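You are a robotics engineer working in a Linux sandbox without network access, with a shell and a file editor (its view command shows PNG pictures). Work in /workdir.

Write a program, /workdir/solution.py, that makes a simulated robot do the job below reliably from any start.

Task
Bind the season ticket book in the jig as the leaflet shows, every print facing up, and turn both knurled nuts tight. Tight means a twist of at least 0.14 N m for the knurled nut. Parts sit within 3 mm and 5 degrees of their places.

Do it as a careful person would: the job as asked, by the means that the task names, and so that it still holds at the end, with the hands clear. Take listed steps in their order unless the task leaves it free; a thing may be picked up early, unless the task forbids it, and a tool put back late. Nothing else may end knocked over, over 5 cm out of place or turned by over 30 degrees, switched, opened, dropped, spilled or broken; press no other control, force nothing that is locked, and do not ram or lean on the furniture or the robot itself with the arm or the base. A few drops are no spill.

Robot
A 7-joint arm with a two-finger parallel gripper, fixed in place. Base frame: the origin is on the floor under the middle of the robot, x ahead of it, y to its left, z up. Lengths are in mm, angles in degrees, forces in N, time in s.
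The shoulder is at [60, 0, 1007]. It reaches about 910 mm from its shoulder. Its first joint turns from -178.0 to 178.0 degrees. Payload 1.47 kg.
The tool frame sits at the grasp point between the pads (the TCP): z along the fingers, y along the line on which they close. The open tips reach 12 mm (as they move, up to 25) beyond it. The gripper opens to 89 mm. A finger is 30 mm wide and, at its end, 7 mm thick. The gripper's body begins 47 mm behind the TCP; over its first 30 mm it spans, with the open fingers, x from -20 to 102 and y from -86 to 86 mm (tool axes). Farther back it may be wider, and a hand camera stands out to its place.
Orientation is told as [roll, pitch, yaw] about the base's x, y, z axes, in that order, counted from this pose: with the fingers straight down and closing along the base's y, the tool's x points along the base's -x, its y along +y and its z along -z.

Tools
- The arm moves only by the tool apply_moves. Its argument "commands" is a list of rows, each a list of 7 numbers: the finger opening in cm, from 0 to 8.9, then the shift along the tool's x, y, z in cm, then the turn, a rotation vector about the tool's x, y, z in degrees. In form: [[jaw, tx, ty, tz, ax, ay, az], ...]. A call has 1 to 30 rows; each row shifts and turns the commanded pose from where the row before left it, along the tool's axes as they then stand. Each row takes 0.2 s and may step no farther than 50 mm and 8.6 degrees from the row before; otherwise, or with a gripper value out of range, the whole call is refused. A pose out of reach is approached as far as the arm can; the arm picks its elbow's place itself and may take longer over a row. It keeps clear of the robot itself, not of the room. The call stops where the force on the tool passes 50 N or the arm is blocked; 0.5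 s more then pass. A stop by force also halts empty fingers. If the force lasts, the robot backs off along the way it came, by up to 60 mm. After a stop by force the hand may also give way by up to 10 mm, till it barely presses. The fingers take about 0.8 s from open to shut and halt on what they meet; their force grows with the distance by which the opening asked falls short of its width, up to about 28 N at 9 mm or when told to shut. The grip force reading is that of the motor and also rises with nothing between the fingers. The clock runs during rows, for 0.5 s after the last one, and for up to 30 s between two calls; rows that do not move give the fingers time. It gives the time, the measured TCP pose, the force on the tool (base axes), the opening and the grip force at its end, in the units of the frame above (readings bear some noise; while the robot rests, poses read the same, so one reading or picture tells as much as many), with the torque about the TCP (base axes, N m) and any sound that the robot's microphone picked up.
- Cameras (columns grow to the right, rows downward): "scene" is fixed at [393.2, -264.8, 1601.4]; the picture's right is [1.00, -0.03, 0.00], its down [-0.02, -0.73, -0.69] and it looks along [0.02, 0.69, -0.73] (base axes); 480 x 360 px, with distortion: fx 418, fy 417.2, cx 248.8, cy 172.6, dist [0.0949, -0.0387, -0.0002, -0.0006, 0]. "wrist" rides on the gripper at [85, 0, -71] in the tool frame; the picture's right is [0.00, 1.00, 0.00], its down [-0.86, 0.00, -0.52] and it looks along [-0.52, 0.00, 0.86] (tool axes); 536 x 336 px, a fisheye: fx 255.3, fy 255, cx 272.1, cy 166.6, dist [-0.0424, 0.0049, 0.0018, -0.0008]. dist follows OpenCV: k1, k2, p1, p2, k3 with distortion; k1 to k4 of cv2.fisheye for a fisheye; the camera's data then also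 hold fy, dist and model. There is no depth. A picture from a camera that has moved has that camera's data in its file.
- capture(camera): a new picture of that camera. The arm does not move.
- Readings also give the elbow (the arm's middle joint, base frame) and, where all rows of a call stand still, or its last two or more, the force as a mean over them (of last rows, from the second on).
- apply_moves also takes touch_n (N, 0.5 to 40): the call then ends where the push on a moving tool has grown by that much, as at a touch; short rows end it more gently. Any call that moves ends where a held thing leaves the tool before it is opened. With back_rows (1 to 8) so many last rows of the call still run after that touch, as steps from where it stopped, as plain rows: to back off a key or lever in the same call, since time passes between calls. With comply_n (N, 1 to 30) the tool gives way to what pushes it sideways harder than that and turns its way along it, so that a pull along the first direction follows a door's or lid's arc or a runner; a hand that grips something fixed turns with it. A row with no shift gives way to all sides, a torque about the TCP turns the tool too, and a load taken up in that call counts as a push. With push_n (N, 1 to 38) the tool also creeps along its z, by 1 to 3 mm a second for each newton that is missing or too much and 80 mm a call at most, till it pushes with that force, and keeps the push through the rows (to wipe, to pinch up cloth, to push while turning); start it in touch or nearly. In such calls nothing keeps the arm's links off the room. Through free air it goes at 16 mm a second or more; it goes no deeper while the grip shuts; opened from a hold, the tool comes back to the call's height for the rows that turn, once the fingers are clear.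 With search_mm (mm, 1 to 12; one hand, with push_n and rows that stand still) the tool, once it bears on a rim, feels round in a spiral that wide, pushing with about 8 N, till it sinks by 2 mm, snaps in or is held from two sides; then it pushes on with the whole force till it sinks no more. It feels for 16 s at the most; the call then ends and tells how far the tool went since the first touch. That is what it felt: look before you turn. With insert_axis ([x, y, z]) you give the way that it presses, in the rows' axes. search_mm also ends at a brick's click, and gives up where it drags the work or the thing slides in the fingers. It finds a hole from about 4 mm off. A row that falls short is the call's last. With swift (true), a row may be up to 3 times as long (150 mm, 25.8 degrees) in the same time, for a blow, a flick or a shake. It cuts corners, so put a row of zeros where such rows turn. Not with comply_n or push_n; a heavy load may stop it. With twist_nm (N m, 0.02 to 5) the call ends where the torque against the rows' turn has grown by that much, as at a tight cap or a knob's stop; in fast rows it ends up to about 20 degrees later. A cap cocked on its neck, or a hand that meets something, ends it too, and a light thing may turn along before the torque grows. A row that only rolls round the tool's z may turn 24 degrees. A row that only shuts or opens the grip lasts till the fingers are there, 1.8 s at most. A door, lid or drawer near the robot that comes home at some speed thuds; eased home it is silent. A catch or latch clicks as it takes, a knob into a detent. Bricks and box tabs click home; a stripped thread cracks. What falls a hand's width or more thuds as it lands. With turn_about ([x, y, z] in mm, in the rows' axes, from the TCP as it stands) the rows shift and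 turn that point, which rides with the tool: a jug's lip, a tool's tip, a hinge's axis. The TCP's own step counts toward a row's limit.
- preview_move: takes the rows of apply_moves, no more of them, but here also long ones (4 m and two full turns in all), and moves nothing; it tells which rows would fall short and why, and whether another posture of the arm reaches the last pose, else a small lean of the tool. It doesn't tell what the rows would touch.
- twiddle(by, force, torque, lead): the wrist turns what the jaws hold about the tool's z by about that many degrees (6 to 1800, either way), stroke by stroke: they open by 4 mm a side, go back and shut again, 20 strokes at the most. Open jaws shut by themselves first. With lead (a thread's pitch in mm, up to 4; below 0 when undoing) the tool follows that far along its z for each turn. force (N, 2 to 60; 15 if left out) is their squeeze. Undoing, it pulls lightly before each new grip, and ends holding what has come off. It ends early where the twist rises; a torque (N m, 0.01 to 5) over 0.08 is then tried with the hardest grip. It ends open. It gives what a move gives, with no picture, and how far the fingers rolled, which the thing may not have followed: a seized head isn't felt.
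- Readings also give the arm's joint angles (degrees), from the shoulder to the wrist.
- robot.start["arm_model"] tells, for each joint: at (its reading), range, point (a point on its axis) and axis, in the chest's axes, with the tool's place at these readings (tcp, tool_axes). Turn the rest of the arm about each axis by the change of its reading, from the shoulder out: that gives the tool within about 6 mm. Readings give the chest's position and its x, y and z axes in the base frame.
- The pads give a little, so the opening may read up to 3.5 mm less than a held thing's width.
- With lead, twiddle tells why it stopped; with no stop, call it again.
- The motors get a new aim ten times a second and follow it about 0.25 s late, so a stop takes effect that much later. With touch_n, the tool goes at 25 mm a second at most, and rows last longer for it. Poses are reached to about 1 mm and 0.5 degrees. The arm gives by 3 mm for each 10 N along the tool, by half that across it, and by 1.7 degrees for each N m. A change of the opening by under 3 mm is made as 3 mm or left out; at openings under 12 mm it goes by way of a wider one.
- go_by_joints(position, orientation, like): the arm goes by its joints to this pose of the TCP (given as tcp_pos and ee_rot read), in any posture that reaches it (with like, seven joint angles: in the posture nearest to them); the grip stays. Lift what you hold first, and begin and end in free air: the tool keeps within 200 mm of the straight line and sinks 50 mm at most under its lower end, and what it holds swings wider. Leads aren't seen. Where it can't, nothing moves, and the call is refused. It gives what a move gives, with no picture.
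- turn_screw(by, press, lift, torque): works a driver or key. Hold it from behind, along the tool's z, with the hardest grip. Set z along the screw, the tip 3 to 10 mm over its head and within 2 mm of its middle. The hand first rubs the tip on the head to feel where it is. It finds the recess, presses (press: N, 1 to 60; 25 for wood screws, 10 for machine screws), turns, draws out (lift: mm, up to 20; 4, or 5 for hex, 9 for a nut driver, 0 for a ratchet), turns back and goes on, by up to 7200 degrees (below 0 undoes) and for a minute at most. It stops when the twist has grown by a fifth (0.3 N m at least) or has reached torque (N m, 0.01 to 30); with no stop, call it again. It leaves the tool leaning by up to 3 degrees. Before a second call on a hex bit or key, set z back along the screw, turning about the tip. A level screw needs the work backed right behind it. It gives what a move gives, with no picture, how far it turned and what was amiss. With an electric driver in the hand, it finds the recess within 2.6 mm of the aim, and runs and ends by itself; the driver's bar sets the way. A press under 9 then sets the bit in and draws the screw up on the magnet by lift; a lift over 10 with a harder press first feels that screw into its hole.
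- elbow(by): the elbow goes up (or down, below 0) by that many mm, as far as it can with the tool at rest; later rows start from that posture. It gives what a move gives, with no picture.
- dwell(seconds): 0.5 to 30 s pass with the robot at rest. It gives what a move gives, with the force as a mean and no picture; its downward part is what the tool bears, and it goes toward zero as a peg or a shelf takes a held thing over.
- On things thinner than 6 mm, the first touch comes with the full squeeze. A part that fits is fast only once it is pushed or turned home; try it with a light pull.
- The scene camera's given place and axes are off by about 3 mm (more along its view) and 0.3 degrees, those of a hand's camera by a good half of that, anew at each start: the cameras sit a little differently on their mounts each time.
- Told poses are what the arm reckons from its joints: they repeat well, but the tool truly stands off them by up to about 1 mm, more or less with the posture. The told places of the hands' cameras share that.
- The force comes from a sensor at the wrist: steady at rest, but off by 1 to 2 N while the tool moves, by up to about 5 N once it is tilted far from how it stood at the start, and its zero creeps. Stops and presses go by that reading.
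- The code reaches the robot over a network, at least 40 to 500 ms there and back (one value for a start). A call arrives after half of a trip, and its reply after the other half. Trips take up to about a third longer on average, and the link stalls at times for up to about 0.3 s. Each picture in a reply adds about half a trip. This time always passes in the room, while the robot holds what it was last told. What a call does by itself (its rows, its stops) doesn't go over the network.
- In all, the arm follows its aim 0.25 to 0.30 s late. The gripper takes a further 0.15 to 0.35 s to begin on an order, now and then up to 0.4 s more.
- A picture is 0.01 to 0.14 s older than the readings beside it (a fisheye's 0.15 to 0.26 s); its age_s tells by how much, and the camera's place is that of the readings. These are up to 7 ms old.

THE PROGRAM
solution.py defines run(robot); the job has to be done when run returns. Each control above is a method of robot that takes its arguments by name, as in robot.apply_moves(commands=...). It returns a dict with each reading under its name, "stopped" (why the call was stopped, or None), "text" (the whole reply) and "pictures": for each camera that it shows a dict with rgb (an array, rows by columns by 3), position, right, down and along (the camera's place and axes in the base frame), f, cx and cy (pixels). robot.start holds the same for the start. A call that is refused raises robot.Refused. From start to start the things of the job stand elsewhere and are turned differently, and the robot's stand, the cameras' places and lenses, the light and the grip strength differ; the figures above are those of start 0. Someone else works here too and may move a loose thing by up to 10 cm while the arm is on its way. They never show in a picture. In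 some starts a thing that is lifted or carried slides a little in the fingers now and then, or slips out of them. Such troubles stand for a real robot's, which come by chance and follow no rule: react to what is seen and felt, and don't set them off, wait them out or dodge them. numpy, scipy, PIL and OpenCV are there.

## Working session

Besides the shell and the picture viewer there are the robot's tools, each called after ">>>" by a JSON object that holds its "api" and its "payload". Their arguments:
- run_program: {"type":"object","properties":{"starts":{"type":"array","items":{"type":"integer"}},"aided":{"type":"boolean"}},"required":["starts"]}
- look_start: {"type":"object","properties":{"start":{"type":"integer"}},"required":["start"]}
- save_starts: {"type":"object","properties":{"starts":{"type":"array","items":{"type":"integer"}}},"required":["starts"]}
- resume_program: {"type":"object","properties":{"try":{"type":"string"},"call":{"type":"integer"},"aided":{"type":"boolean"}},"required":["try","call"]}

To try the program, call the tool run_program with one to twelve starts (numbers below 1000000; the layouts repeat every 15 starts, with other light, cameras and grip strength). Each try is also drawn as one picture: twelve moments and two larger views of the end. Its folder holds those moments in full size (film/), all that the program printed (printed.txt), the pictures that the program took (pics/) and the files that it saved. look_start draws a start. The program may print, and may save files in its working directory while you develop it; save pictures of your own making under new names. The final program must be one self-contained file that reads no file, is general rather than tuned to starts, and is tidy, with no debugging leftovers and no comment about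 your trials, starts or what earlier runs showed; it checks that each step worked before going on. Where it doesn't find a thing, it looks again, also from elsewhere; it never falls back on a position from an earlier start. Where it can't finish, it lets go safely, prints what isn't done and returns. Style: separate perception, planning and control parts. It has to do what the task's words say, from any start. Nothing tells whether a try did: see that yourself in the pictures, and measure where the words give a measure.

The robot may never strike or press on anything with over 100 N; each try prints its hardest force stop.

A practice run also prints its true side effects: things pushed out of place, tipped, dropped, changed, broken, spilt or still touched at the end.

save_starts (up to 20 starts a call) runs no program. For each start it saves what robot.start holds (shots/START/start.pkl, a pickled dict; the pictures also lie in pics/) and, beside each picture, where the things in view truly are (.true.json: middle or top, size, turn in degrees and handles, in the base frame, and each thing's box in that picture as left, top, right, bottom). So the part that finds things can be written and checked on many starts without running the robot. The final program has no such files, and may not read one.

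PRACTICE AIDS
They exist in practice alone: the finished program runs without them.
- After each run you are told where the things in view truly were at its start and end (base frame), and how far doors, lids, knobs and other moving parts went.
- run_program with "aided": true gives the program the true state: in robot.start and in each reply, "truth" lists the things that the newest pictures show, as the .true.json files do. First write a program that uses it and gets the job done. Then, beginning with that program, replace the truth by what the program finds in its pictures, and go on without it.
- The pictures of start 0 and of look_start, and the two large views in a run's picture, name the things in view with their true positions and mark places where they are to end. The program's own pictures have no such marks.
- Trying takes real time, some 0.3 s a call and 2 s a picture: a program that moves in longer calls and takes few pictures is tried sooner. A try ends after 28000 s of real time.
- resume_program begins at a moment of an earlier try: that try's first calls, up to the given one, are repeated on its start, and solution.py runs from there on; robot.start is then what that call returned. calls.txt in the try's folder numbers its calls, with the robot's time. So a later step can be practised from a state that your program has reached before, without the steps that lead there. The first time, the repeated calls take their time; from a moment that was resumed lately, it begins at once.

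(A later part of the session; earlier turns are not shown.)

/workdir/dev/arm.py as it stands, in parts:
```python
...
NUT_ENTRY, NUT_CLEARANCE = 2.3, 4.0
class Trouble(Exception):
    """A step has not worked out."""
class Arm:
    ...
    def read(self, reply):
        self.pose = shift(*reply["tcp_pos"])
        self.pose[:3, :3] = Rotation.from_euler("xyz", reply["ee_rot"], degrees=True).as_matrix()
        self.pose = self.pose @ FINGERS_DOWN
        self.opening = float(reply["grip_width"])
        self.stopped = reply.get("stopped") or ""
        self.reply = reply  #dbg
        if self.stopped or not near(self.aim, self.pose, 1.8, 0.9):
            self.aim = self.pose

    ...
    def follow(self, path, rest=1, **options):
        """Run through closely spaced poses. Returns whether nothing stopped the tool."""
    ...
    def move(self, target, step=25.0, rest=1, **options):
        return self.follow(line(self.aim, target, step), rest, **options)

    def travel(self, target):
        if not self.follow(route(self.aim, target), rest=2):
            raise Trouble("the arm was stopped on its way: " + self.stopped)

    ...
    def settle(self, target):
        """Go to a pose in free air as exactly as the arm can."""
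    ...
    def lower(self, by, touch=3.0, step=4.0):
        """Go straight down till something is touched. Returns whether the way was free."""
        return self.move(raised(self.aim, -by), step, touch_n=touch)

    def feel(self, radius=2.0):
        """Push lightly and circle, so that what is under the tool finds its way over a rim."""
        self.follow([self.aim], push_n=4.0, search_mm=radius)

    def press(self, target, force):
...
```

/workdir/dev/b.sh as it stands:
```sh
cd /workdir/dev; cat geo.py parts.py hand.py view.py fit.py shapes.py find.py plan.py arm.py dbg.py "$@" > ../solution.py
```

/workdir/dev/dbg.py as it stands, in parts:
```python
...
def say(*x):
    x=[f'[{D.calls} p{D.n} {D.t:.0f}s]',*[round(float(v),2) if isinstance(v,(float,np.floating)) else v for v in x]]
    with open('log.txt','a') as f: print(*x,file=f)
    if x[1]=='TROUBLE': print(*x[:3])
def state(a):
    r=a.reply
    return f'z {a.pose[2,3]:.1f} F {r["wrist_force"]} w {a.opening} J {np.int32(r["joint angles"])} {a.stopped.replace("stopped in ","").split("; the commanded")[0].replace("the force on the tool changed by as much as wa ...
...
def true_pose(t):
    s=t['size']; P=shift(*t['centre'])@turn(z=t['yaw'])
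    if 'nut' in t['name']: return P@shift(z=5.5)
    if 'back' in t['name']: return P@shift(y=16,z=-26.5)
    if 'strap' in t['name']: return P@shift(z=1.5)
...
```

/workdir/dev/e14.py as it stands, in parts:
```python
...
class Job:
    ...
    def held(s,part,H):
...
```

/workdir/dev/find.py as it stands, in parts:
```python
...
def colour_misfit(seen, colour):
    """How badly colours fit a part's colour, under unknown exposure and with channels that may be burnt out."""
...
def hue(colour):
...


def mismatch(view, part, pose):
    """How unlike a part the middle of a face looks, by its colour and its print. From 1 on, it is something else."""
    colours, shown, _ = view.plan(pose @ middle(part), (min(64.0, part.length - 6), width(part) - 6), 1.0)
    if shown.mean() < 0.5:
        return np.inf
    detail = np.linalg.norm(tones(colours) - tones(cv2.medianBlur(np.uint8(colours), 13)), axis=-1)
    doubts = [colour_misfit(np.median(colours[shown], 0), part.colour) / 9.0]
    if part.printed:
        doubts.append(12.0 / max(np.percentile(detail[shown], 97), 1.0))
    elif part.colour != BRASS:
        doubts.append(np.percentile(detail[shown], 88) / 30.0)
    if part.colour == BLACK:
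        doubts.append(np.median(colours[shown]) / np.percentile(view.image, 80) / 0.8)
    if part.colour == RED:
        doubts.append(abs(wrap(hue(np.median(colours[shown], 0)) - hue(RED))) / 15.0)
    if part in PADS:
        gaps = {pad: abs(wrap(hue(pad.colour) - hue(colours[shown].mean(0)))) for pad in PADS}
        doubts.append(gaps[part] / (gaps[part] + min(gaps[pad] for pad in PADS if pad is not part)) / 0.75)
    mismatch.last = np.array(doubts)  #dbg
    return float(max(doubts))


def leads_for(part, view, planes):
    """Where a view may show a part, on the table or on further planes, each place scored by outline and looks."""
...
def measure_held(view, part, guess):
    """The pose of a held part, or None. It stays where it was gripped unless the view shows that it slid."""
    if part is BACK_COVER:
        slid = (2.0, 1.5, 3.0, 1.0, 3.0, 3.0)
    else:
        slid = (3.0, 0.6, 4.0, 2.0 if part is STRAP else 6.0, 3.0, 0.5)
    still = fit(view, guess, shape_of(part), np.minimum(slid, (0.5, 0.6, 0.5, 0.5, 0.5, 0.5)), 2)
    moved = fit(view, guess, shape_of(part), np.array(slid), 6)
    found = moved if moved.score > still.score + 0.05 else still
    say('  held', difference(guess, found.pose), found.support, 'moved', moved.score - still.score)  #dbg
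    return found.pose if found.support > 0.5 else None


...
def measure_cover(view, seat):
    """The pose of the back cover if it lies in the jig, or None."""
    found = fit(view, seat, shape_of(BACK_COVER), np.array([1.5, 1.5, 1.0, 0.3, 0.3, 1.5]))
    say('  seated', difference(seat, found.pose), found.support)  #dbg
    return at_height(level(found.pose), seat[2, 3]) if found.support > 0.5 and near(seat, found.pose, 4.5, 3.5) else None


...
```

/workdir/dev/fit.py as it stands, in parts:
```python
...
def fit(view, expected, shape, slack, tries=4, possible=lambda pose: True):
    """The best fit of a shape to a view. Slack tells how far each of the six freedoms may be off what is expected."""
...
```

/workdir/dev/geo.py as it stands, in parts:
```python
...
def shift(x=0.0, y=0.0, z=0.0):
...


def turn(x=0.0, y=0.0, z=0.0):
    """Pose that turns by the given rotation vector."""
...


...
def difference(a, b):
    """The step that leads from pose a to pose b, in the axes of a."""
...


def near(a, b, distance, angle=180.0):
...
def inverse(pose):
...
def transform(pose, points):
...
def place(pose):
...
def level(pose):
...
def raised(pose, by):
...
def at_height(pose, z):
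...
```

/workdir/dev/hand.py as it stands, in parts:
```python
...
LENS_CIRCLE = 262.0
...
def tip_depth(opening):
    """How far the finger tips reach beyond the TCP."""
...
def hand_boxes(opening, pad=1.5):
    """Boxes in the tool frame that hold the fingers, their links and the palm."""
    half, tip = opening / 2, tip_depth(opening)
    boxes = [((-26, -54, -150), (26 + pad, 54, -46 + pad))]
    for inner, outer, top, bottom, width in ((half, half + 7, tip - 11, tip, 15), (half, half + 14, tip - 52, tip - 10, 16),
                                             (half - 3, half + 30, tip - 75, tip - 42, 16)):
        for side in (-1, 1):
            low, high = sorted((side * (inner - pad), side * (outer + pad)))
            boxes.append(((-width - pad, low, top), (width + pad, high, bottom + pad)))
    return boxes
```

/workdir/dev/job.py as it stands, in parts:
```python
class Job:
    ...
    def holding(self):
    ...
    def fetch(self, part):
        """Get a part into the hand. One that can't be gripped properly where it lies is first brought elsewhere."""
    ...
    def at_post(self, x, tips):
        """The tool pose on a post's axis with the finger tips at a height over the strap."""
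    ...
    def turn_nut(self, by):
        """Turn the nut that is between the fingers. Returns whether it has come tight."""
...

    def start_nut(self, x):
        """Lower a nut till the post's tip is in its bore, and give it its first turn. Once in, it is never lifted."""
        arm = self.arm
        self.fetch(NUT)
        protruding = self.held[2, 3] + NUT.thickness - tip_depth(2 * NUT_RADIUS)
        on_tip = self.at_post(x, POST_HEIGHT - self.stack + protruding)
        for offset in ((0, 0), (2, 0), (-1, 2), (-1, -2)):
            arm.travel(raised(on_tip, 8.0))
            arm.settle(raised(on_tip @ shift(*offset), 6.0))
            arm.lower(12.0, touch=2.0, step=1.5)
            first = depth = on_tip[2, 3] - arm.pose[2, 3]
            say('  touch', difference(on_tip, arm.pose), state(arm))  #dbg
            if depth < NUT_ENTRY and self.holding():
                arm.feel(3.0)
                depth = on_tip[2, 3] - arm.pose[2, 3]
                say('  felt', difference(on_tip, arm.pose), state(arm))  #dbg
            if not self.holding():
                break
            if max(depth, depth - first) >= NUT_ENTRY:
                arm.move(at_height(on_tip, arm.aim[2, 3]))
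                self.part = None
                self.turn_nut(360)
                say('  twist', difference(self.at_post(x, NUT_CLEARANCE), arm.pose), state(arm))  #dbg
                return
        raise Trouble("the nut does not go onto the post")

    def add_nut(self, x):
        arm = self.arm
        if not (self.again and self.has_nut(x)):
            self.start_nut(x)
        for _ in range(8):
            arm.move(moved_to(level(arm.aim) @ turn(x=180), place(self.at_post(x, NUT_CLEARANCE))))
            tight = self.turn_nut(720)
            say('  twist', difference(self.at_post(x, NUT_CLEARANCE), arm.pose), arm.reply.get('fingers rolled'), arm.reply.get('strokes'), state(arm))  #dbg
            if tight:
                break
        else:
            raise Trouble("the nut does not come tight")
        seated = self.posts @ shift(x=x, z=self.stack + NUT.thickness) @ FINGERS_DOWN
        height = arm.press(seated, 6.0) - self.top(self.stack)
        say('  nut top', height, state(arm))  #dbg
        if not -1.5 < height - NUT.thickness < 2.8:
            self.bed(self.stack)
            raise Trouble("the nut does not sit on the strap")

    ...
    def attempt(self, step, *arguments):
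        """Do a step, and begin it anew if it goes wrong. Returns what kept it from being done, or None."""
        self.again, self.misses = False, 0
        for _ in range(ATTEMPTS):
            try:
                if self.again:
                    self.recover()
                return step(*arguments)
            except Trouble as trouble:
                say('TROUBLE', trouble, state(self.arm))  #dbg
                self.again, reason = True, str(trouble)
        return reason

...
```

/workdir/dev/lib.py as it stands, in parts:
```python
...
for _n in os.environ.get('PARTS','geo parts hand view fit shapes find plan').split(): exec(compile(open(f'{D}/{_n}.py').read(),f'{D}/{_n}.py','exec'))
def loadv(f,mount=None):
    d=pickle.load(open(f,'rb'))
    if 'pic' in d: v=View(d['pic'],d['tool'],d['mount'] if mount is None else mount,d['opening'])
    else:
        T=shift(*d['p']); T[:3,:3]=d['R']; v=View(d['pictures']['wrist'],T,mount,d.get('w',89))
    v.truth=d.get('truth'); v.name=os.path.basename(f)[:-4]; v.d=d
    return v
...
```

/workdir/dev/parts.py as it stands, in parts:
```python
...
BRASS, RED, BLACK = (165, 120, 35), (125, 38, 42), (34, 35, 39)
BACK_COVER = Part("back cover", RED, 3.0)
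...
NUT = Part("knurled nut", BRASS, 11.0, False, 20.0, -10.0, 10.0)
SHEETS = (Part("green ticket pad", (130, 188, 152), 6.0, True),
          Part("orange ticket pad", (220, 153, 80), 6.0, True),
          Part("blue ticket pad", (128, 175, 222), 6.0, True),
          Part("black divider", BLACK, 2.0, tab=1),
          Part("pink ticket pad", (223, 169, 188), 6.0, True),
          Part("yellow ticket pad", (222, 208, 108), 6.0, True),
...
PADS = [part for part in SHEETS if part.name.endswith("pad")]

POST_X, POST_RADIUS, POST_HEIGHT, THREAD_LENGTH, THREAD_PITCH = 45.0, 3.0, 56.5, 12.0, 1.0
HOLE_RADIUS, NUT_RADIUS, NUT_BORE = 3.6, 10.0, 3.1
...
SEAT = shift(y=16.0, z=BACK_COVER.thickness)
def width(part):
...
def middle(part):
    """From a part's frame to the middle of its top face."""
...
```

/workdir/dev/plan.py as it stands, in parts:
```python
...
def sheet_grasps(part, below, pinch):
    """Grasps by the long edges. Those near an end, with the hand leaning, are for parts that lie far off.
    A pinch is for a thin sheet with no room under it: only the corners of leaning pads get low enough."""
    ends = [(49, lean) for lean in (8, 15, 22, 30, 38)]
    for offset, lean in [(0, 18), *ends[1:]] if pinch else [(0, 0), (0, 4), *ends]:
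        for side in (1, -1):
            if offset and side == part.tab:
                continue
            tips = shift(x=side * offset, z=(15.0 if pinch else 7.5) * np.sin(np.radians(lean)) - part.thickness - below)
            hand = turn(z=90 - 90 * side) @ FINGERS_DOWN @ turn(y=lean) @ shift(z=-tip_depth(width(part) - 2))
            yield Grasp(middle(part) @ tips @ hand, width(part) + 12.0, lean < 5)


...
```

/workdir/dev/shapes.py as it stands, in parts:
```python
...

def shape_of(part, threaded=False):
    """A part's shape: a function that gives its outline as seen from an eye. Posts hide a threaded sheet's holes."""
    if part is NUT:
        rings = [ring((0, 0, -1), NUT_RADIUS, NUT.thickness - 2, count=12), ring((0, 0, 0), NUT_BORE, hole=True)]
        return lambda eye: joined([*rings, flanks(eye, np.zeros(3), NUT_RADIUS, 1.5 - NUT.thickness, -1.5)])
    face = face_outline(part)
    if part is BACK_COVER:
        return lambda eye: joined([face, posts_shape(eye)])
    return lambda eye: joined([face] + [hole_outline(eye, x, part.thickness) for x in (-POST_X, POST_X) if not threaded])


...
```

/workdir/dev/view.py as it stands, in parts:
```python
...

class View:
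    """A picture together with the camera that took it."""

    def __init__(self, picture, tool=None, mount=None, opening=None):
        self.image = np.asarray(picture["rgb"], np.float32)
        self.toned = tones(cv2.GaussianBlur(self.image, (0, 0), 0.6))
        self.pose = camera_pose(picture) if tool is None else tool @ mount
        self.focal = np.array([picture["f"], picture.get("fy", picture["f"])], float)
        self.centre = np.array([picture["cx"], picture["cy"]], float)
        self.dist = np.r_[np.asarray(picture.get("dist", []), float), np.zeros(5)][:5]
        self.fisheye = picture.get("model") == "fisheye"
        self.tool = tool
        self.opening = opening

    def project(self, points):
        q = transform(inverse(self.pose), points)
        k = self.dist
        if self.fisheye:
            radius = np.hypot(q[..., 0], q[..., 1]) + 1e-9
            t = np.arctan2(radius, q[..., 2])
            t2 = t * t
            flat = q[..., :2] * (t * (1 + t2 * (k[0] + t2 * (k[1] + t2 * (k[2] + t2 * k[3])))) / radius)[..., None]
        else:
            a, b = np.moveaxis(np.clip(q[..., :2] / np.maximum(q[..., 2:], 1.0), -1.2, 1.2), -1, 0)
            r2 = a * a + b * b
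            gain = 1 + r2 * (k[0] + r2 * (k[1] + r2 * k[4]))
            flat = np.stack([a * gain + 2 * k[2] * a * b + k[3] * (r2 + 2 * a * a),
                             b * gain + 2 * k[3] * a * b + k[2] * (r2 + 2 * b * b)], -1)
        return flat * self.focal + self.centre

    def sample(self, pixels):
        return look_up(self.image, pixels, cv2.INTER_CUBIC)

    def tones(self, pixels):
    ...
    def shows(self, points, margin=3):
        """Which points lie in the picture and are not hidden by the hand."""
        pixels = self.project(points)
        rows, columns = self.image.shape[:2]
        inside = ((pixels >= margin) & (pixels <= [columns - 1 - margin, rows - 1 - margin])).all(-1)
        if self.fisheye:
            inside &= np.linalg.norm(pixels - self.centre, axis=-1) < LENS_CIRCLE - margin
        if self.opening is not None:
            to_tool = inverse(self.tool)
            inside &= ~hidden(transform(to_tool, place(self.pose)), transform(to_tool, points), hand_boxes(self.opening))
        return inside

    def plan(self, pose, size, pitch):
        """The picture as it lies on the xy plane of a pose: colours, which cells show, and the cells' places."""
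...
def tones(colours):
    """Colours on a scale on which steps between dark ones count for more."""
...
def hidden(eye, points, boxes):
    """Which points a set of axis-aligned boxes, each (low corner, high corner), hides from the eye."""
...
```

```bash
cd /workdir; for r in runs/030* runs/031* runs/032* runs/033* runs/036* runs/041*80; do echo $r $(grep -m1 held $r/log.txt | cut -d']' -f2- | cut -c1-80) '|' $(grep -m1 -A1 "cover at" $r/log.txt | grep -E "cover at|felt" | sed -E 's/^\[[^]]*\] *//; s/ z .*//'); done; python3 dev/show.py v/a.png 1.4 2 runs/041_start80/009_*.pkl runs/034*/009_*.pkl
```

```text
runs/030_start0 held [ 1.56 0.04 -0.81 -0.34 0.12 0.27] 0.89 moved 0.05 | cover at [ 0.48 0.54 0.4 0.05 -0.2 -0.18]
runs/030_start2 held [ 1.05 0.65 -0.27 -0.37 0.75 0.13] 0.88 moved 0.01 | cover at [ 0.83 0.58 -0.47 -0.21 0.25 0.22]
runs/030_start3 held [ 0.19 -0.26 -0.44 -0.62 0.04 0.22] 0.86 moved -0.04 | cover at [ 0.05 0.69 5.75 0.06 -0.21 -0.33] felt [ 1.45 2.57 0.24 0.17 0.29 -2.33]
runs/030_start9 held [ 0.27 0.04 0.03 -0.3 -0.11 -0.15] 0.92 moved 0.0 | cover at [ 0.07 0.37 -0.45 -0.19 -0.03 0.19]
runs/031_start16 held [-3.78 -0.78 -2.49 1.42 3.18 -1.88] 0.64 moved 0.29 | cover at [-0.37 0.67 1.26 -0.06 0.31 -0.1 ]
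runs/032_start20 held [ 1.24 -0.29 -0.04 -0.28 0.31 -0.4 ] 0.92 moved -0.04 | cover at [ 0.47 1.22 -0.54 0.06 0.08 -0.21]
runs/033_start11 held [-0.6 -0.29 -2.72 -1. 0.33 0.14] 0.89 moved 0.13 | cover at [ 0.23 0.69 -1.17 0.07 0.23 0.01]
runs/036_start19 held [ 0.91 -0.6 0.17 0.01 -0.14 -0.19] 0.84 moved 0.01 | cover at [ 0.76 -0.48 2.13 0.25 0.04 0.06]
runs/041_start80 held [ 1.49 1.48 5.5 0.88 -0.74 0.05] 0.84 moved 0.09 | cover at [ 0. -0.83 11.99 0.12 0.02 -0.03] felt [ 0.54 0.7 5.56 0.92 -0.16 1.87]
```

View /workdir/v/a.png

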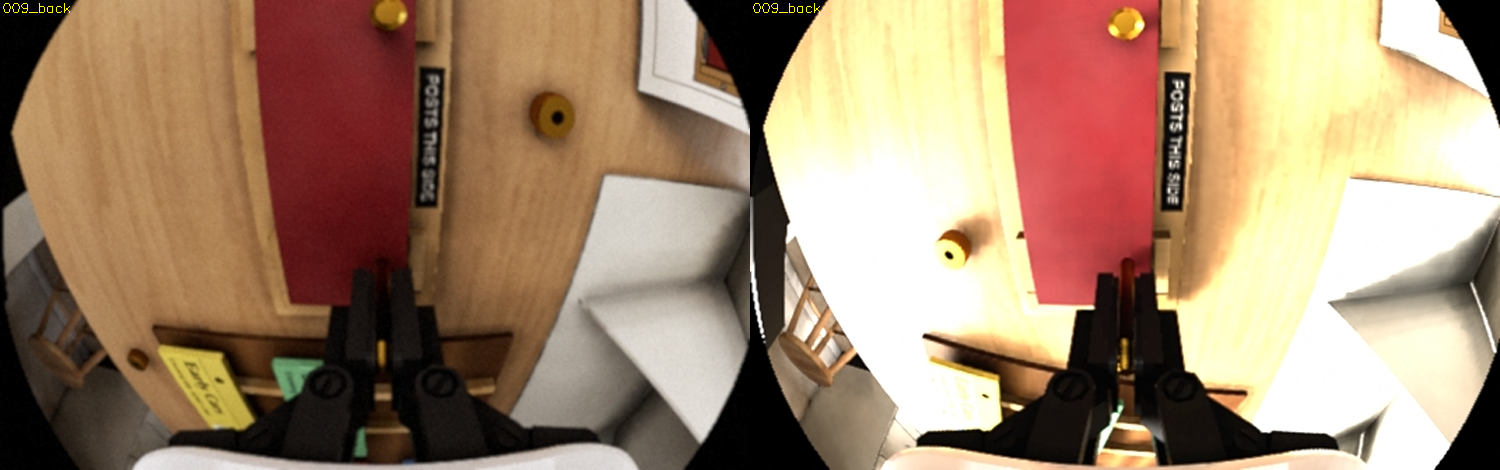

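```bash
cd /workdir/dev; cat data.py t18.py; cat > t37.py <<'EOF'
from lib import *
import glob,re
def say(*a): pass
exec(open('dbg.py').read().split('def true_pose')[1].join(['def true_pose','']))
def ratio(v,part,pose):
    c,s,_=v.plan(pose@middle(part),(64,width(part)-6),1.0)
    if s.mean()<0.9: return None
    return np.median(c[s],0).mean()/np.percentile(v.image,80)/(np.mean(part.colour)/190)
R={p.name:[] for p in SHEETS}
fs=[]
for r in sorted(glob.glob('/workdir/runs/0*')): fs+=sorted(glob.glob(r+'/*.pkl'))[:14]
for f in fs:
    try: v=loadv(f)
    except Exception as e: continue
    if not v.truth: continue
    for t in (v.truth['things'] if isinstance(v.truth,dict) else v.truth):
        for p in SHEETS:
            if t['name']==p.name and abs(t['centre'][2]-757)<3:
                P=true_pose(t)
                if mismatch(v,p,P)<1 and (q:=ratio(v,p,P)): R[p.name].append(q)
for n,q in R.items(): print(n,len(q),np.percentile(q,[0,2,50,98,100]) if q else '')
v=loadv(glob.glob('/workdir/runs/041_start76/060_*')[0]); p=SHEETS[1]
g=shift(231.75,537.93,757.77)@turn(z=54.63)@inverse(middle(p))
print(mismatch(v,p,g),mismatch.last,ratio(v,p,g))
for f in sorted(glob.glob('/workdir/runs/041_start76/04[9]*')+glob.glob('/workdir/runs/041_start76/05[0-4]*')):
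    v=loadv(f); print(v.name,mismatch(v,p,g),ratio(v,p,g),[(round(l.score,2),place(l.pose).round()) for l in leads_for(p,v,[])])
EOF
python3 t37.py
```

```text
exec(open('/workdir/dev/lib.py').read())
import glob
def true_pose(t):
    s=t['size']; P=shift(*t['centre'])@turn(z=t['yaw'])
    if 'nut' in t['name']: return P@shift(z=5.5)
    if 'back' in t['name']: return P@shift(y=16,z=-26.5)
    if 'strap' in t['name']: return P@shift(z=1.5)
    return P@shift(y=s[1]/2-10,z=s[2]/2)
def things(s):
    T=[]
    for k in range(s%15,75,15):
      for c in ('scene','wrist'):
        for t in json.load(open(f'/workdir/shots/{k}/pics/000_{c}.true.json'))['things']:
            if not any(u['name']==t['name'] and np.allclose(u['centre'],t['centre'],atol=12) for u in T): T.append(t)
    return T
def start_views(s):
    d=pickle.load(open(f'/workdir/shots/{s}/start.pkl','rb'))
    T=shift(*d['tcp_pos']); T[:3,:3]=Rotation.from_euler('xyz',d['ee_rot'],degrees=True).as_matrix(); T=T@FINGERS_DOWN
    w=d['pictures']['wrist']
    return View(d['pictures']['scene']),View(w,T,inverse(T)@camera_pose(w),89)
def survey_views(s):
    R=glob.glob(f'/workdir/runs/021_start{s}')[0]
    return [loadv(f'{R}/s{i}.pkl') for i in range(3)],View(pickle.load(open(f'{R}/scene.pkl','rb'))['pic'])
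def survey6(s):
    R=glob.glob(f'/workdir/runs/025_start{s}')[0]
    W=[loadv(f) for f in sorted(glob.glob(R+'/00?_survey.pkl'))]
    c=f'/workdir/v/mount{s}.npy'
    if not os.path.exists(c):
        M=[]
        for v in W:
            op=v.opening; v.opening=None; f=fit(v,v.tool,finger_shape(op),np.array([2.5,2.5,2.5,.01,.01,.01])); v.opening=op; M.append(difference(v.tool,f.pose)[:3])
        np.save(c,shift(*-np.median(M,0))@W[0].d['mount'])
    for v in W: v.pose=v.tool@np.load(c)
    return W,[View(pickle.load(open(f'{R}/scene{k}.pkl','rb'))['pic']) for k in (3,5)]
S6=[52,31,72,13,68,65,46,29,39,11,62,18]
exec(open('/workdir/dev/data.py').read())
import time,sys,itertools
rows={}
for s in S6[int(sys.argv[1])::2]:
    W,S=survey6(s); T=things(s); t0=time.time(); J=find_jig(W)
    for part in (BACK_COVER,*SHEETS,NUT):
        tt=[true_pose(t) for t in T if t['name']==part.name]; o=''
        for P in itertools.islice(find(part,W,[],J,0.0,s%2),3 if part is NUT else 1):
            Q=min(tt,key=lambda q:np.linalg.norm(place(q)-place(P))); d=difference(Q,P)
            if part is NUT: d[3:]=0
            if part is STRAP: d[5]=wrap(2*d[5])/2
            e=np.linalg.norm(d[:3]); 
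            o+=('%.0f,%.0f'%(e,np.linalg.norm(d[3:])) if e<12 else 'REV' if abs(d[5])>170 and e<45 else 'BAD')+'(%.0f %.0f)'%(find.last[0]*10,find.last[1]*10)
        rows.setdefault(part.name[:5],[]).append(o or 'NONE')
    print(s,round(time.time()-t0),end='; ')
print()
for k,v in rows.items(): print(k,*v,sep='  ')
green ticket pad 86 [0.78 0.9  1.08 1.23 1.28]
orange ticket pad 61 [0.76 0.8  1.01 1.19 1.23]
blue ticket pad 72 [0.81 0.84 1.08 1.24 1.28]
black divider 66 [0.52 0.61 1.18 2.05 2.12]
pink ticket pad 75 [0.84 0.9  1.05 1.24 1.32]
yellow ticket pad 79 [0.93 0.94 1.14 1.31 1.32]
purple ticket pad 71 [0.93 0.95 1.1  1.27 1.3 ]
white divider 83 [0.85 0.85 1.06 1.24 1.44]
front cover 109 [0.68 0.84 1.19 1.79 1.95]
binding strap 130 [0.38 0.46 0.84 1.64 1.7 ]
0.21458421137420758 [0.21 0.16 0.17] 0.5005220447155024
049_survey inf None [(np.float32(0.24), array([556., 401., 755.]))]
050_survey 0.16037273799191057 0.6233273831424334 [(np.float32(0.42), array([558., 591., 755.])), (np.float32(0.41), array([524., 556., 755.]))]
051_survey 0.26521769165992737 0.5376160598748567 [(np.float32(0.54), array([224., 543., 755.])), (np.float32(0.16), array([191., 721., 755.])), (np.float32(0.37), array([260., 656., 755.])), (np.float32(0.39), array([264., 512., 755.]))]
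052_survey 0.21275626122951508 0.5646143547746519 [(np.float32(0.55), array([224., 543., 755.])), (np.float32(0.44), array([ 28., 547., 755.])), (np.float32(0.25), array([168., 729., 755.]))]
053_survey 0.1635308548481716 0.608413600369005 [(np.float32(0.58), array([226., 546., 755.])), (np.float32(0.42), array([514., 549., 755.]))]
054_survey 0.22999556362628937 0.6991943460426583 [(np.float32(0.25), array([554., 395., 755.]))]
```

```bash
cd /workdir/dev; python3 - <<'EOF'
f=open('find.py').read()
f=f.replace('''    doubts = [colour_misfit(np.median(colours[shown], 0), part.colour) / 9.0]
''','''    colour = np.median(colours[shown], 0)
    brightness = colour.mean() / np.percentile(view.image, 80)
    doubts = [colour_misfit(colour, part.colour) / 9.0]
''')
f=f.replace("doubts.append(np.median(colours[shown]) / np.percentile(view.image, 80) / 0.8)","doubts.append(brightness / 0.8)")
f=f.replace("hue(np.median(colours[shown], 0)) - hue(RED)","hue(colour) - hue(RED)")
f=f.replace('''for pad in PADS if pad is not part)) / 0.75)
''','''for pad in PADS if pad is not part)) / 0.75)
        doubts.append((np.mean(part.colour) / 330.0 / brightness) ** 2)
''')
f=f.replace('''It stays where it was gripped unless the view shows that it slid."""''','''It stays where it was gripped unless the view shows that it slid,
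    which it doesn't do upward."""''')
f=f.replace("moved = fit(view, guess, shape_of(part), np.array(slid), 6)","moved = fit(view, guess, shape_of(part), np.array(slid), 6, lambda pose: pose[2, 3] < guess[2, 3] + 2.5)")
f=f.replace("np.array([1.5, 1.5, 1.0, 0.3, 0.3, 1.5]))","np.array([1.5, 1.5, 0.05, 0.01, 0.01, 1.5]))")
f=f.replace('''"""The pose of the back cover if it lies in the jig, or None."""''','''"""The pose of the back cover if it lies within the jig's walls, or None."""''')
open('find.py','w').write(f)

a=open('arm.py').read()
a=a.replace('''        self.opening = float(reply["grip_width"])
''','''        self.opening = float(reply["grip_width"])
        self.load = -float(reply["wrist_force"][2])
''')
a=a.replace('''finds its way over a rim."""
        self.follow([self.aim], push_n=4.0, search_mm=radius)
''','''finds its way over a rim. Returns whether it did."""
        self.follow([self.aim], push_n=4.0, search_mm=radius)
        return "it sank" in self.stopped
''')
open('arm.py','w').write(a)

j=open('job.py').read()
a=j.index("    def start_nut"); b=j.index("    def add_nut")
j=j[:a]+'''    def nut_is_in(self, depth):
        """Whether the held nut, which touches at a depth below the post's tip, is on the post or can be felt onto it.
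        A nut that has caught takes the book along, so in doubt it is lifted by less than the jig's walls are high."""
        arm = self.arm
        touched, unladen = arm.pose[2, 3], arm.load
        if depth >= NUT_ENTRY or arm.feel(3.0) or arm.pose[2, 3] < touched - 1.2:
            return True
        arm.move(raised(arm.aim, 4.0), rest=3)
        say('  pull', arm.load - unladen, state(arm))  #dbg
        if arm.load < unladen + 1.5:
            return False
        arm.move(raised(arm.aim, -4.0), step=1.5)
        return True

    def start_nut(self, x):
        """Lower a nut till the post's tip is in its bore, and give it its first turn."""
        arm = self.arm
        self.fetch(NUT)
        protruding = self.held[2, 3] + NUT.thickness - tip_depth(2 * NUT_RADIUS)
        on_tip = self.at_post(x, POST_HEIGHT - self.stack + protruding)
        arm.travel(raised(on_tip, 8.0))
        arm.settle(raised(on_tip, 6.0))
        for offset in ((0, 0), (2, 0), (-1, 2), (-1, -2)):
            arm.move(at_height(on_tip @ shift(*offset), arm.aim[2, 3]))
            missed = arm.lower(arm.aim[2, 3] - on_tip[2, 3] + 8.0, touch=2.0, step=1.5)
            say('  touch', difference(on_tip, arm.pose), state(arm))  #dbg
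            if missed or not self.holding():
                break
            if self.nut_is_in(on_tip[2, 3] - arm.pose[2, 3]) and self.holding():
                say('  in', difference(on_tip, arm.pose), state(arm))  #dbg
                arm.move(at_height(on_tip, arm.aim[2, 3]))
                self.part = None
                self.turn_nut(360)
                say('  twist', difference(self.at_post(x, NUT_CLEARANCE), arm.pose), state(arm))  #dbg
                return
        raise Trouble("the nut does not go onto the post")

'''+j[b:]
open('job.py','w').write(j)
EOF
cat > t38.py <<'EOF'
from lib import *
import glob,re
def say(*a): print('     ',*[np.round(x,2) if not isinstance(x,str) else x for x in a])
for r in ['030_start0','030_start3','033_start11','034_start11','036_start19','041_start76','041_start80']:
    r='/workdir/runs/'+r; L=open(r+'/log.txt').read()
    m=re.search(r'jig \[ *([-\d.]+) +([-\d.]+) +([-\d.]+) *\] ([-\d.]+)',L)
    x,y,z,h=map(float,m.groups()); seat=shift(x,y,752)@turn(z=h)@SEAT
    n=re.search(r'p(\d+) \d+s\] +held',L).group(1)
    measure_held(loadv(glob.glob(f'{r}/{int(n):03d}_*.pkl')[0]),BACK_COVER,raised(seat,16))
EOF
python3 t38.py; sed -i 's/^def loadv/def say(*a): pass\ndef loadv/' lib.py; (python3 t18.py 0 > /tmp/a0 & python3 t18.py 1 > /tmp/a1; wait); cat /tmp/a0 /tmp/a1
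```

```text
52 47; 72 46; 68 49; 46 47; 39 92; 62 63; 
back   2,0(10 9)  5,6(10 8)  1,1(8 8)  2,1(8 8)  2,1(7 7)  5,9(7 9)
green  1,1(10 10)  3,1(11 9)  1,0(11 9)  1,1(11 9)  0,1(12 9)  1,0(11 10)
orang  2,0(8 9)  3,0(8 10)  4,0(9 10)  2,0(7 9)  2,0(7 9)  2,0(6 10)
blue   3,1(11 9)  3,1(11 9)  2,0(11 10)  2,0(11 10)  2,1(11 9)  2,0(12 9)
black  2,1(7 10)  3,1(9 9)  1,0(7 8)  2,1(9 9)  2,1(9 9)  2,0(10 8)
pink   1,0(12 10)  3,0(9 9)  2,0(12 9)  2,0(11 10)  2,0(11 9)  2,0(11 10)
yello  2,1(9 9)  2,1(10 9)  1,0(10 9)  2,0(9 10)  2,1(7 9)  1,0(9 10)
purpl  2,0(11 10)  2,0(11 10)  1,0(12 9)  2,0(12 10)  2,0(12 10)  2,0(11 10)
white  1,0(13 10)  2,0(11 9)  3,0(13 10)  3,0(13 10)  1,0(13 10)  NONE
front  BAD(8 7)  BAD(8 9)  2,0(6 8)  1,0(5 8)  BAD(6 9)  2,0(8 9)
bindi  1,0(10 9)  3,0(10 9)  2,0(12 9)  2,0(10 9)  1,0(8 10)  2,0(10 10)
knurl  1,0(11 7)1,0(11 6)BAD(8 6)  3,0(12 10)4,0(10 9)BAD(8 5)  2,0(11 8)BAD(10 8)BAD(8 7)  2,0(12 10)BAD(12 8)BAD(8 5)  1,0(11 9)1,0(11 8)BAD(8 8)  0,0(12 10)2,0(11 9)BAD(8 9)
31 90; 13 92; 65 86; 29 96; 11 93; 18 52; 
back   2,1(8 9)  1,1(10 9)  2,1(8 9)  1,1(10 9)  1,2(8 7)  2,0(10 9)
green  2,0(10 9)  1,0(10 10)  3,0(11 9)  0,1(12 9)  2,0(11 9)  2,0(12 9)
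orang  2,0(7 9)  2,0(8 9)  2,0(9 9)  1,0(8 10)  2,0(5 10)  1,0(8 10)
blue   2,1(12 9)  2,0(12 9)  2,0(12 9)  1,1(12 9)  1,1(10 10)  2,0(12 10)
black  2,0(6 9)  1,1(6 9)  3,0(9 9)  0,1(9 9)  2,1(5 9)  1,0(8 9)
pink   2,0(11 9)  1,0(11 9)  3,0(12 9)  1,1(11 9)  1,0(11 9)  2,0(12 9)
yello  3,0(7 9)  0,0(9 10)  2,0(10 9)  1,0(10 10)  1,1(6 9)  1,0(8 10)
purpl  3,0(11 9)  2,0(12 9)  3,0(12 10)  1,0(12 10)  1,0(12 10)  2,0(12 10)
white  2,0(12 10)  1,0(12 10)  2,1(13 10)  2,0(12 10)  2,0(12 10)  1,0(13 10)
front  2,0(6 8)  BAD(8 8)  3,0(7 9)  BAD(9 8)  BAD(7 9)  BAD(8 7)
bindi  3,0(10 9)  1,0(8 9)  3,1(10 9)  1,0(9 9)  2,0(8 9)  2,0(9 9)
knurl  2,0(12 8)2,0(10 9)BAD(8 6)  1,0(11 10)1,0(10 6)BAD(8 6)  3,0(12 10)3,0(11 9)BAD(8 8)  1,0(13 10)1,0(13 10)BAD(8 8)  2,0(12 9)3,0(11 9)BAD(7 6)  2,0(12 10)2,0(12 10)BAD(8 9)
Traceback (most recent call last):
  File "/workdir/dev/t38.py", line 9, in <module>
    measure_held(loadv(glob.glob(f'{r}/{int(n):03d}_*.pkl')[0]),BACK_COVER,raised(seat,16))
    ~~~~~~~~~~~~^^^^^^^^^^^^^^^^^^^^^^^^^^^^^^^^^^^^^^^^^^^^^^^^^^^^^^^^^^^^^^^^^^^^^^^^^^^
  File "/workdir/dev/find.py", line 223, in measure_held
    say('  held', difference(guess, found.pose), found.support, 'moved', moved.score - still.score)  #dbg
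    ^^^
NameError: name 'say' is not defined
```

```bash
cd /workdir/dev; sed -i 's/^def say(\*a): print/import lib\ndef say(*a): print/; s/^for r in \[/lib.say=say\nfor r in [/' t38.py; python3 t38.py; grep -n "nut_is_in" job.py | head -3; grep -c "brightness" find.py
```

```text
        held [ 2.12 -0.57 -2.28 -0.64 -0.41  0.56] 0.93 moved 0.11
        held [-0.92 -0.9  -0.63 -0.85  0.5   0.21] 0.83 moved 0.01
        held [ 0.26  0.33 -1.06 -1.1   0.01  0.05] 0.85 moved -0.02
        held [ 0.71  0.32 -1.37 -0.67  0.06 -0.09] 0.93 moved 0.06
        held [ 1.62 -0.68  0.44 -0.16 -0.87 -0.03] 0.92 moved 0.13
        held [ 0.1  -1.03  0.02 -0.86  0.78  0.17] 0.96 moved -0.07
        held [ 0.16  0.94 -0.01 -0.74 -0.26 -0.4 ] 0.8 moved -0.1
289:    def nut_is_in(self, depth):
317:            if self.nut_is_in(on_tip[2, 3] - arm.pose[2, 3]) and self.holding():
3
```

```bash
cd /workdir/dev; python3 - <<'EOF'
v=open('view.py').read()
a=v.index("class View:"); b=v.index("    def sample(self")
v=v[:a]+'''class View:
    """A picture of the hand's fisheye camera, with the tool's pose and the fingers' opening as it was taken."""

    def __init__(self, picture, tool, mount, opening):
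        self.image = np.asarray(picture["rgb"], np.float32)
        self.toned = tones(cv2.GaussianBlur(self.image, (0, 0), 0.6))
        self.focal = np.array([picture["f"], picture["fy"]], float)
        self.centre = np.array([picture["cx"], picture["cy"]], float)
        self.dist = np.asarray(picture["dist"], float)
        self.tool, self.pose, self.opening = tool, tool @ mount, opening

    def project(self, points):
        q, k = transform(inverse(self.pose), points), self.dist
        radius = np.hypot(q[..., 0], q[..., 1]) + 1e-9
        angle = np.arctan2(radius, q[..., 2])
        square = angle * angle
        bent = angle * (1 + square * (k[0] + square * (k[1] + square * (k[2] + square * k[3]))))
        return q[..., :2] * (bent / radius)[..., None] * self.focal + self.centre

'''+v[b:]
v=v.replace('''        if self.fisheye:
            inside &= np.linalg.norm(pixels - self.centre, axis=-1) < LENS_CIRCLE - margin
''','''        inside &= np.linalg.norm(pixels - self.centre, axis=-1) < LENS_CIRCLE - margin
''')
open('view.py','w').write(v)
s=open('shapes.py').read()
s=s.replace('''def shape_of(part, threaded=False):
    """A part's shape: a function that gives its outline as seen from an eye. Posts hide a threaded sheet's holes."""''','''def shape_of(part):
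    """A part's shape: a function that gives its outline as seen from an eye."""''').replace(" for x in (-POST_X, POST_X) if not threaded])"," for x in (-POST_X, POST_X)])")
open('shapes.py','w').write(s)
p=open('parts.py').read()
p=p.replace("POST_X, POST_RADIUS, POST_HEIGHT, THREAD_LENGTH, THREAD_PITCH = 45.0, 3.0, 56.5, 12.0, 1.0","POST_X, POST_RADIUS, POST_HEIGHT, THREAD_PITCH = 45.0, 3.0, 56.5, 1.0")
open('parts.py','w').write(p)
j=open('job.py').read()
j=j.replace('''                self.again, reason = True, str(trouble)
''','''                print(f"Setback: {trouble}.")
                self.again, reason = True, str(trouble)
''')
open('job.py','w').write(j)
d=open('dbg.py').read()
d=d.replace("    if x[1]=='TROUBLE': print(*x[:3])\n","")
open('dbg.py','w').write(d)
EOF
grep -n THREAD_LENGTH geo.py parts.py hand.py view.py fit.py shapes.py find.py plan.py arm.py job.py
cat > final.py <<'EOF'
import re,ast,collections
src=''.join(open(f'/workdir/dev/{n}.py').read() for n in 'geo parts hand view fit shapes find plan arm job'.split())
lines=[l.rstrip() for l in src.split('\n') if not l.rstrip().endswith('#dbg')]
out=[]
for l in lines:
    if l and not l[0].isspace() and out:
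        prev=[k for k in out if k][-1]
        gap=len(out)-1-max(i for i,k in enumerate(out) if k)
        starts=l.startswith(('def ','class ')) or (l.startswith('# ---') and gap)
        after_def=prev[0].isspace() and gap and not l.startswith(')') and last_top.startswith(('def ','class '))
        if starts or after_def:
            while out and not out[-1]: out.pop()
            out+=['','']
    if l and not l[0].isspace(): last_top=l
    out.append(l)
text='\n'.join(out).rstrip()+'\n'
text=re.sub(r'\n{4,}','\n\n\n',text)
tree=ast.parse(text)
used=collections.Counter(n.id for n in ast.walk(tree) if isinstance(n,ast.Name) and isinstance(n.ctx,ast.Load))
used+=collections.Counter(n.attr for n in ast.walk(tree) if isinstance(n,ast.Attribute) and isinstance(n.ctx,ast.Load))
import builtins
defined=set()
for n in ast.walk(tree):
    if isinstance(n,(ast.FunctionDef,ast.ClassDef)): defined.add(n.name)
    if isinstance(n,ast.Name) and isinstance(n.ctx,ast.Store): defined.add(n.id)
    if isinstance(n,ast.Attribute) and isinstance(n.ctx,ast.Store): defined.add(n.attr)
    if isinstance(n,ast.alias): defined.add(n.asname or n.name)
    if isinstance(n,ast.arg): defined.add(n.arg)
    if isinstance(n,ast.ExceptHandler) and n.name: defined.add(n.name)
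print('unused',sorted(d for d in defined if not used[d]))
print('undefined',sorted({n.id for n in ast.walk(tree) if isinstance(n,ast.Name)}-defined-set(dir(builtins))))
print('long',[i+1 for i,l in enumerate(text.split('\n')) if len(l)>120],'lines',text.count('\n'))
open('/workdir/solution.py','w').write(text)
EOF
python3 final.py; cp ../solution.py /tmp/final_try.py; sh b.sh job.py; python3 t38.py | head -2
```

```text
unused ['_', '__init__', 'run']
undefined []
long [180, 226, 706, 810] lines 1392
        held [ 2.12 -0.57 -2.28 -0.64 -0.41  0.56] 0.93 moved 0.11
        held [-0.92 -0.9  -0.63 -0.85  0.5   0.21] 0.83 moved 0.01
```

```bash
cd /workdir/dev; for n in 180 226 706 810; do sed -n ${n}p /tmp/final_try.py; done; python3 - <<'EOF'
def sub(f,a,b):
    s=open(f).read(); assert a in s,(f,a); open(f,'w').write(s.replace(a,b))
sub('hand.py','''    for inner, outer, top, bottom, width in ((half, half + 7, tip - 11, tip, 15), (half, half + 14, tip - 52, tip - 10, 16),
                                             (half - 3, half + 30, tip - 75, tip - 42, 16)):''','''    sections = ((half, half + 7, tip - 11, tip, 15), (half, half + 14, tip - 52, tip - 10, 16),
                (half - 3, half + 30, tip - 75, tip - 42, 16))
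    for inner, outer, top, bottom, breadth in sections:''')
sub('hand.py',"((-width - pad, low, top), (width + pad, high, bottom + pad))","((-breadth - pad, low, top), (breadth + pad, high, bottom + pad))")
sub('view.py','''            inside &= ~hidden(transform(to_tool, place(self.pose)), transform(to_tool, points), hand_boxes(self.opening))''','''            eye = transform(to_tool, place(self.pose))
            inside &= ~hidden(eye, transform(to_tool, points), hand_boxes(self.opening))''')
sub('find.py','''    return at_height(level(found.pose), seat[2, 3]) if found.support > 0.5 and near(seat, found.pose, 4.5, 3.5) else None''','''    within = found.support > 0.5 and near(seat, found.pose, 4.5, 3.5)
    return at_height(level(found.pose), seat[2, 3]) if within else None''')
sub('plan.py','''            tips = shift(x=side * offset, z=(15.0 if pinch else 7.5) * np.sin(np.radians(lean)) - part.thickness - below)''','''            corner = (15.0 if pinch else 7.5) * np.sin(np.radians(lean))
            tips = shift(x=side * offset, z=corner - part.thickness - below)''')
EOF
python3 final.py; sh b.sh job.py
```

```text
    for inner, outer, top, bottom, width in ((half, half + 7, tip - 11, tip, 15), (half, half + 14, tip - 52, tip - 10, 16),
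            inside &= ~hidden(transform(to_tool, place(self.pose)), transform(to_tool, points), hand_boxes(self.opening))
    return at_height(level(found.pose), seat[2, 3]) if found.support > 0.5 and near(seat, found.pose, 4.5, 3.5) else None
            tips = shift(x=side * offset, z=(15.0 if pinch else 7.5) * np.sin(np.radians(lean)) - part.thickness - below)
unused ['_', '__init__', 'run']
undefined []
long [] lines 1396
```

>>> {"api": "run_program", "payload": {"starts": [81,82,83]}}

```text
start 81: the program ran to its end; ended at 1097 s after 349 calls; force stops 0; side effects: none; picture: runs/042_start81/film.png
truly, at the start (base frame, mm): back cover middle [354.0, 434.0, 780.0], turned 51.0 degrees; green ticket pad middle [552.0, 279.0, 758.0], turned -50.0 degrees; orange ticket pad middle [35.0, 664.0, 758.0], turned -42.0 degrees; blue ticket pad middle [728.0, 206.0, 758.0], turned -50.0 degrees; black divider middle [593.0, 91.0, 756.0], turned -50.0 degrees; pink ticket pad middle [153.0, 792.0, 758.0], turned -42.0 degrees; yellow ticket pad middle [485.0, 223.0, 758.0], turned -50.0 degrees; purple ticket pad middle [161.0, 549.0, 758.0], turned -42.0 degrees; white divider middle [92.0, 725.0, 756.0], turned -42.0 degrees; front cover middle [662.0, 150.0, 756.0], turned -50.0 degrees; binding strap middle [278.0, 677.0, 756.0], turned -42.0 degrees; knurled nut middle [477.0, 509.0, 745.0], turned 167.0 degrees; knurled nut middle [376.0, 349.0, 745.0], turned 50.0 degrees; ribbed board middle [607.0, 215.0, 747.0], turned -50.0 degrees
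truly, at the end (base frame, mm): back cover middle [396.0, 467.0, 782.0], turned -45.0 degrees; green ticket pad middle [396.0, 467.0, 759.0], turned -45.0 degrees; orange ticket pad middle [397.0, 467.0, 765.0], turned -45.0 degrees; blue ticket pad middle [396.0, 467.0, 771.0], turned -45.0 degrees; black divider middle [394.0, 465.0, 775.0], turned -45.0 degrees; pink ticket pad middle [397.0, 467.0, 779.0], turned -45.0 degrees; yellow ticket pad middle [397.0, 467.0, 785.0], turned -45.0 degrees; purple ticket pad middle [396.0, 467.0, 791.0], turned -45.0 degrees; white divider middle [394.0, 465.0, 795.0], turned -45.0 degrees; front cover middle [396.0, 467.0, 797.0], turned -45.0 degrees; binding strap middle [408.0, 478.0, 800.0], turned -45.0 degrees; knurled nut middle [439.0, 446.0, 807.0], turned -36.0 degrees; knurled nut middle [376.0, 510.0, 807.0], turned -90.0 degrees; box leaflet middle [715.0, 468.0, 873.0], turned 135.0 degrees; ribbed board middle [607.0, 215.0, 747.0], turned -50.0 degrees; ticket book leaflet middle [380.0, 812.0, 873.0], turned -42.0 degrees
truly, parts that move: teal box right lid wing turns from 90 (shut) to 0 (open) degrees: 0 at the start, 0 to 0 on the way, 0 at the end; teal box right back ear turns from 90 (shut) to 0 (open) degrees: 0 at the start, 0 to 0 on the way, 0 at the end; teal box right side turns from 90 (shut) to 0 (open) degrees: 0 at the start, 0 to 0 on the way, 0 at the end
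The book is bound and both nuts are tight.

start 82: the program ran to its end; ended at 954 s after 313 calls; force stops 0; side effects: none; picture: runs/042_start82/film.png
truly, at the start (base frame, mm): back cover middle [356.0, 306.0, 770.0], turned -63.0 degrees; green ticket pad middle [503.0, 193.0, 758.0], turned -49.0 degrees; orange ticket pad middle [52.0, 592.0, 758.0], turned -50.0 degrees; blue ticket pad middle [680.0, 123.0, 758.0], turned -49.0 degrees; black divider middle [547.0, 6.0, 756.0], turned -49.0 degrees; pink ticket pad middle [186.0, 703.0, 758.0], turned -50.0 degrees; yellow ticket pad middle [437.0, 136.0, 758.0], turned -49.0 degrees; purple ticket pad middle [161.0, 461.0, 758.0], turned -50.0 degrees; white divider middle [116.0, 645.0, 756.0], turned -50.0 degrees; front cover middle [615.0, 66.0, 756.0], turned -49.0 degrees; binding strap middle [295.0, 573.0, 756.0], turned -50.0 degrees; knurled nut middle [94.0, 417.0, 745.0], turned 19.0 degrees; knurled nut middle [443.0, 504.0, 745.0], turned 66.0 degrees; ribbed board middle [559.0, 130.0, 747.0], turned -49.0 degrees; box leaflet middle [715.0, 397.0, 873.0], turned 135.0 degrees
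truly, at the end (base frame, mm): back cover middle [396.0, 396.0, 782.0], turned -45.0 degrees; green ticket pad middle [396.0, 396.0, 759.0], turned -45.0 degrees; orange ticket pad middle [396.0, 396.0, 765.0], turned -44.0 degrees; blue ticket pad middle [396.0, 396.0, 771.0], turned -44.0 degrees; black divider middle [394.0, 393.0, 775.0], turned -45.0 degrees; pink ticket pad middle [397.0, 396.0, 779.0], turned -45.0 degrees; yellow ticket pad middle [397.0, 396.0, 785.0], turned -45.0 degrees; purple ticket pad middle [397.0, 396.0, 791.0], turned -45.0 degrees; white divider middle [393.0, 394.0, 795.0], turned -45.0 degrees; front cover middle [396.0, 396.0, 797.0], turned -45.0 degrees; binding strap middle [408.0, 408.0, 800.0], turned 135.0 degrees; knurled nut middle [439.0, 376.0, 807.0], turned -93.0 degrees; knurled nut middle [375.0, 439.0, 807.0], turned -101.0 degrees; box leaflet middle [715.0, 397.0, 873.0], turned 135.0 degrees; ribbed board middle [559.0, 130.0, 747.0], turned -49.0 degrees; ribbed board middle [173.0, 582.0, 747.0], turned -50.0 degrees
truly, parts that move: teal box right side turns from 90 (shut) to 0 (open) degrees: 0 at the start, 0 to 0 on the way, 0 at the end; teal box right back ear turns from 90 (shut) to 0 (open) degrees: 0 at the start, 0 to 0 on the way, 0 at the end
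The book is bound and both nuts are tight.

start 83: the program ran to its end; ended at 1061 s after 353 calls; force stops 0; side effects: none; picture: runs/042_start83/film.png
truly, at the start (base frame, mm): back cover middle [230.0, 616.0, 785.0], turned -49.0 degrees; green ticket pad middle [549.0, 334.0, 758.0], turned -60.0 degrees; orange ticket pad middle [52.0, 686.0, 758.0], turned -49.0 degrees; blue ticket pad middle [710.0, 231.0, 758.0], turned -60.0 degrees; black divider middle [557.0, 141.0, 756.0], turned -60.0 degrees; pink ticket pad middle [183.0, 801.0, 758.0], turned -49.0 degrees; yellow ticket pad middle [474.0, 290.0, 758.0], turned -60.0 degrees; purple ticket pad middle [165.0, 559.0, 758.0], turned -49.0 degrees; white divider middle [115.0, 742.0, 756.0], turned -49.0 degrees; front cover middle [635.0, 187.0, 756.0], turned -60.0 degrees; binding strap middle [295.0, 674.0, 756.0], turned -49.0 degrees; knurled nut middle [343.0, 441.0, 745.0], turned 178.0 degrees; knurled nut middle [527.0, 542.0, 745.0], turned -162.0 degrees; ribbed board middle [592.0, 260.0, 747.0], turned -60.0 degrees
truly, at the end (base frame, mm): back cover middle [431.0, 502.0, 782.0], turned -45.0 degrees; green ticket pad middle [431.0, 502.0, 759.0], turned -45.0 degrees; orange ticket pad middle [431.0, 503.0, 765.0], turned -45.0 degrees; blue ticket pad middle [432.0, 503.0, 771.0], turned -45.0 degrees; black divider middle [429.0, 500.0, 775.0], turned -45.0 degrees; pink ticket pad middle [431.0, 503.0, 779.0], turned -44.0 degrees; yellow ticket pad middle [431.0, 503.0, 785.0], turned -44.0 degrees; purple ticket pad middle [431.0, 503.0, 791.0], turned -44.0 degrees; white divider middle [428.0, 500.0, 795.0], turned -44.0 degrees;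 front cover middle [431.0, 502.0, 797.0], turned -44.0 degrees; binding strap middle [442.0, 515.0, 800.0], turned 135.0 degrees; knurled nut middle [410.0, 545.0, 807.0], turned 102.0 degrees; knurled nut middle [474.0, 482.0, 807.0], turned 128.0 degrees; box leaflet middle [750.0, 503.0, 873.0], turned 135.0 degrees; ribbed board middle [592.0, 260.0, 747.0], turned -60.0 degrees; ticket book leaflet middle [391.0, 821.0, 873.0], turned -46.0 degrees
truly, parts that move: teal box right lid wing turns from 90 (shut) to 0 (open) degrees: 0 at the start, 0 to 0 on the way, 0 at the end; teal box right side turns from 90 (shut) to 0 (open) degrees: 0 at the start, 0 to 0 on the way, 0 at the end
The book is bound and both nuts are tight.
```

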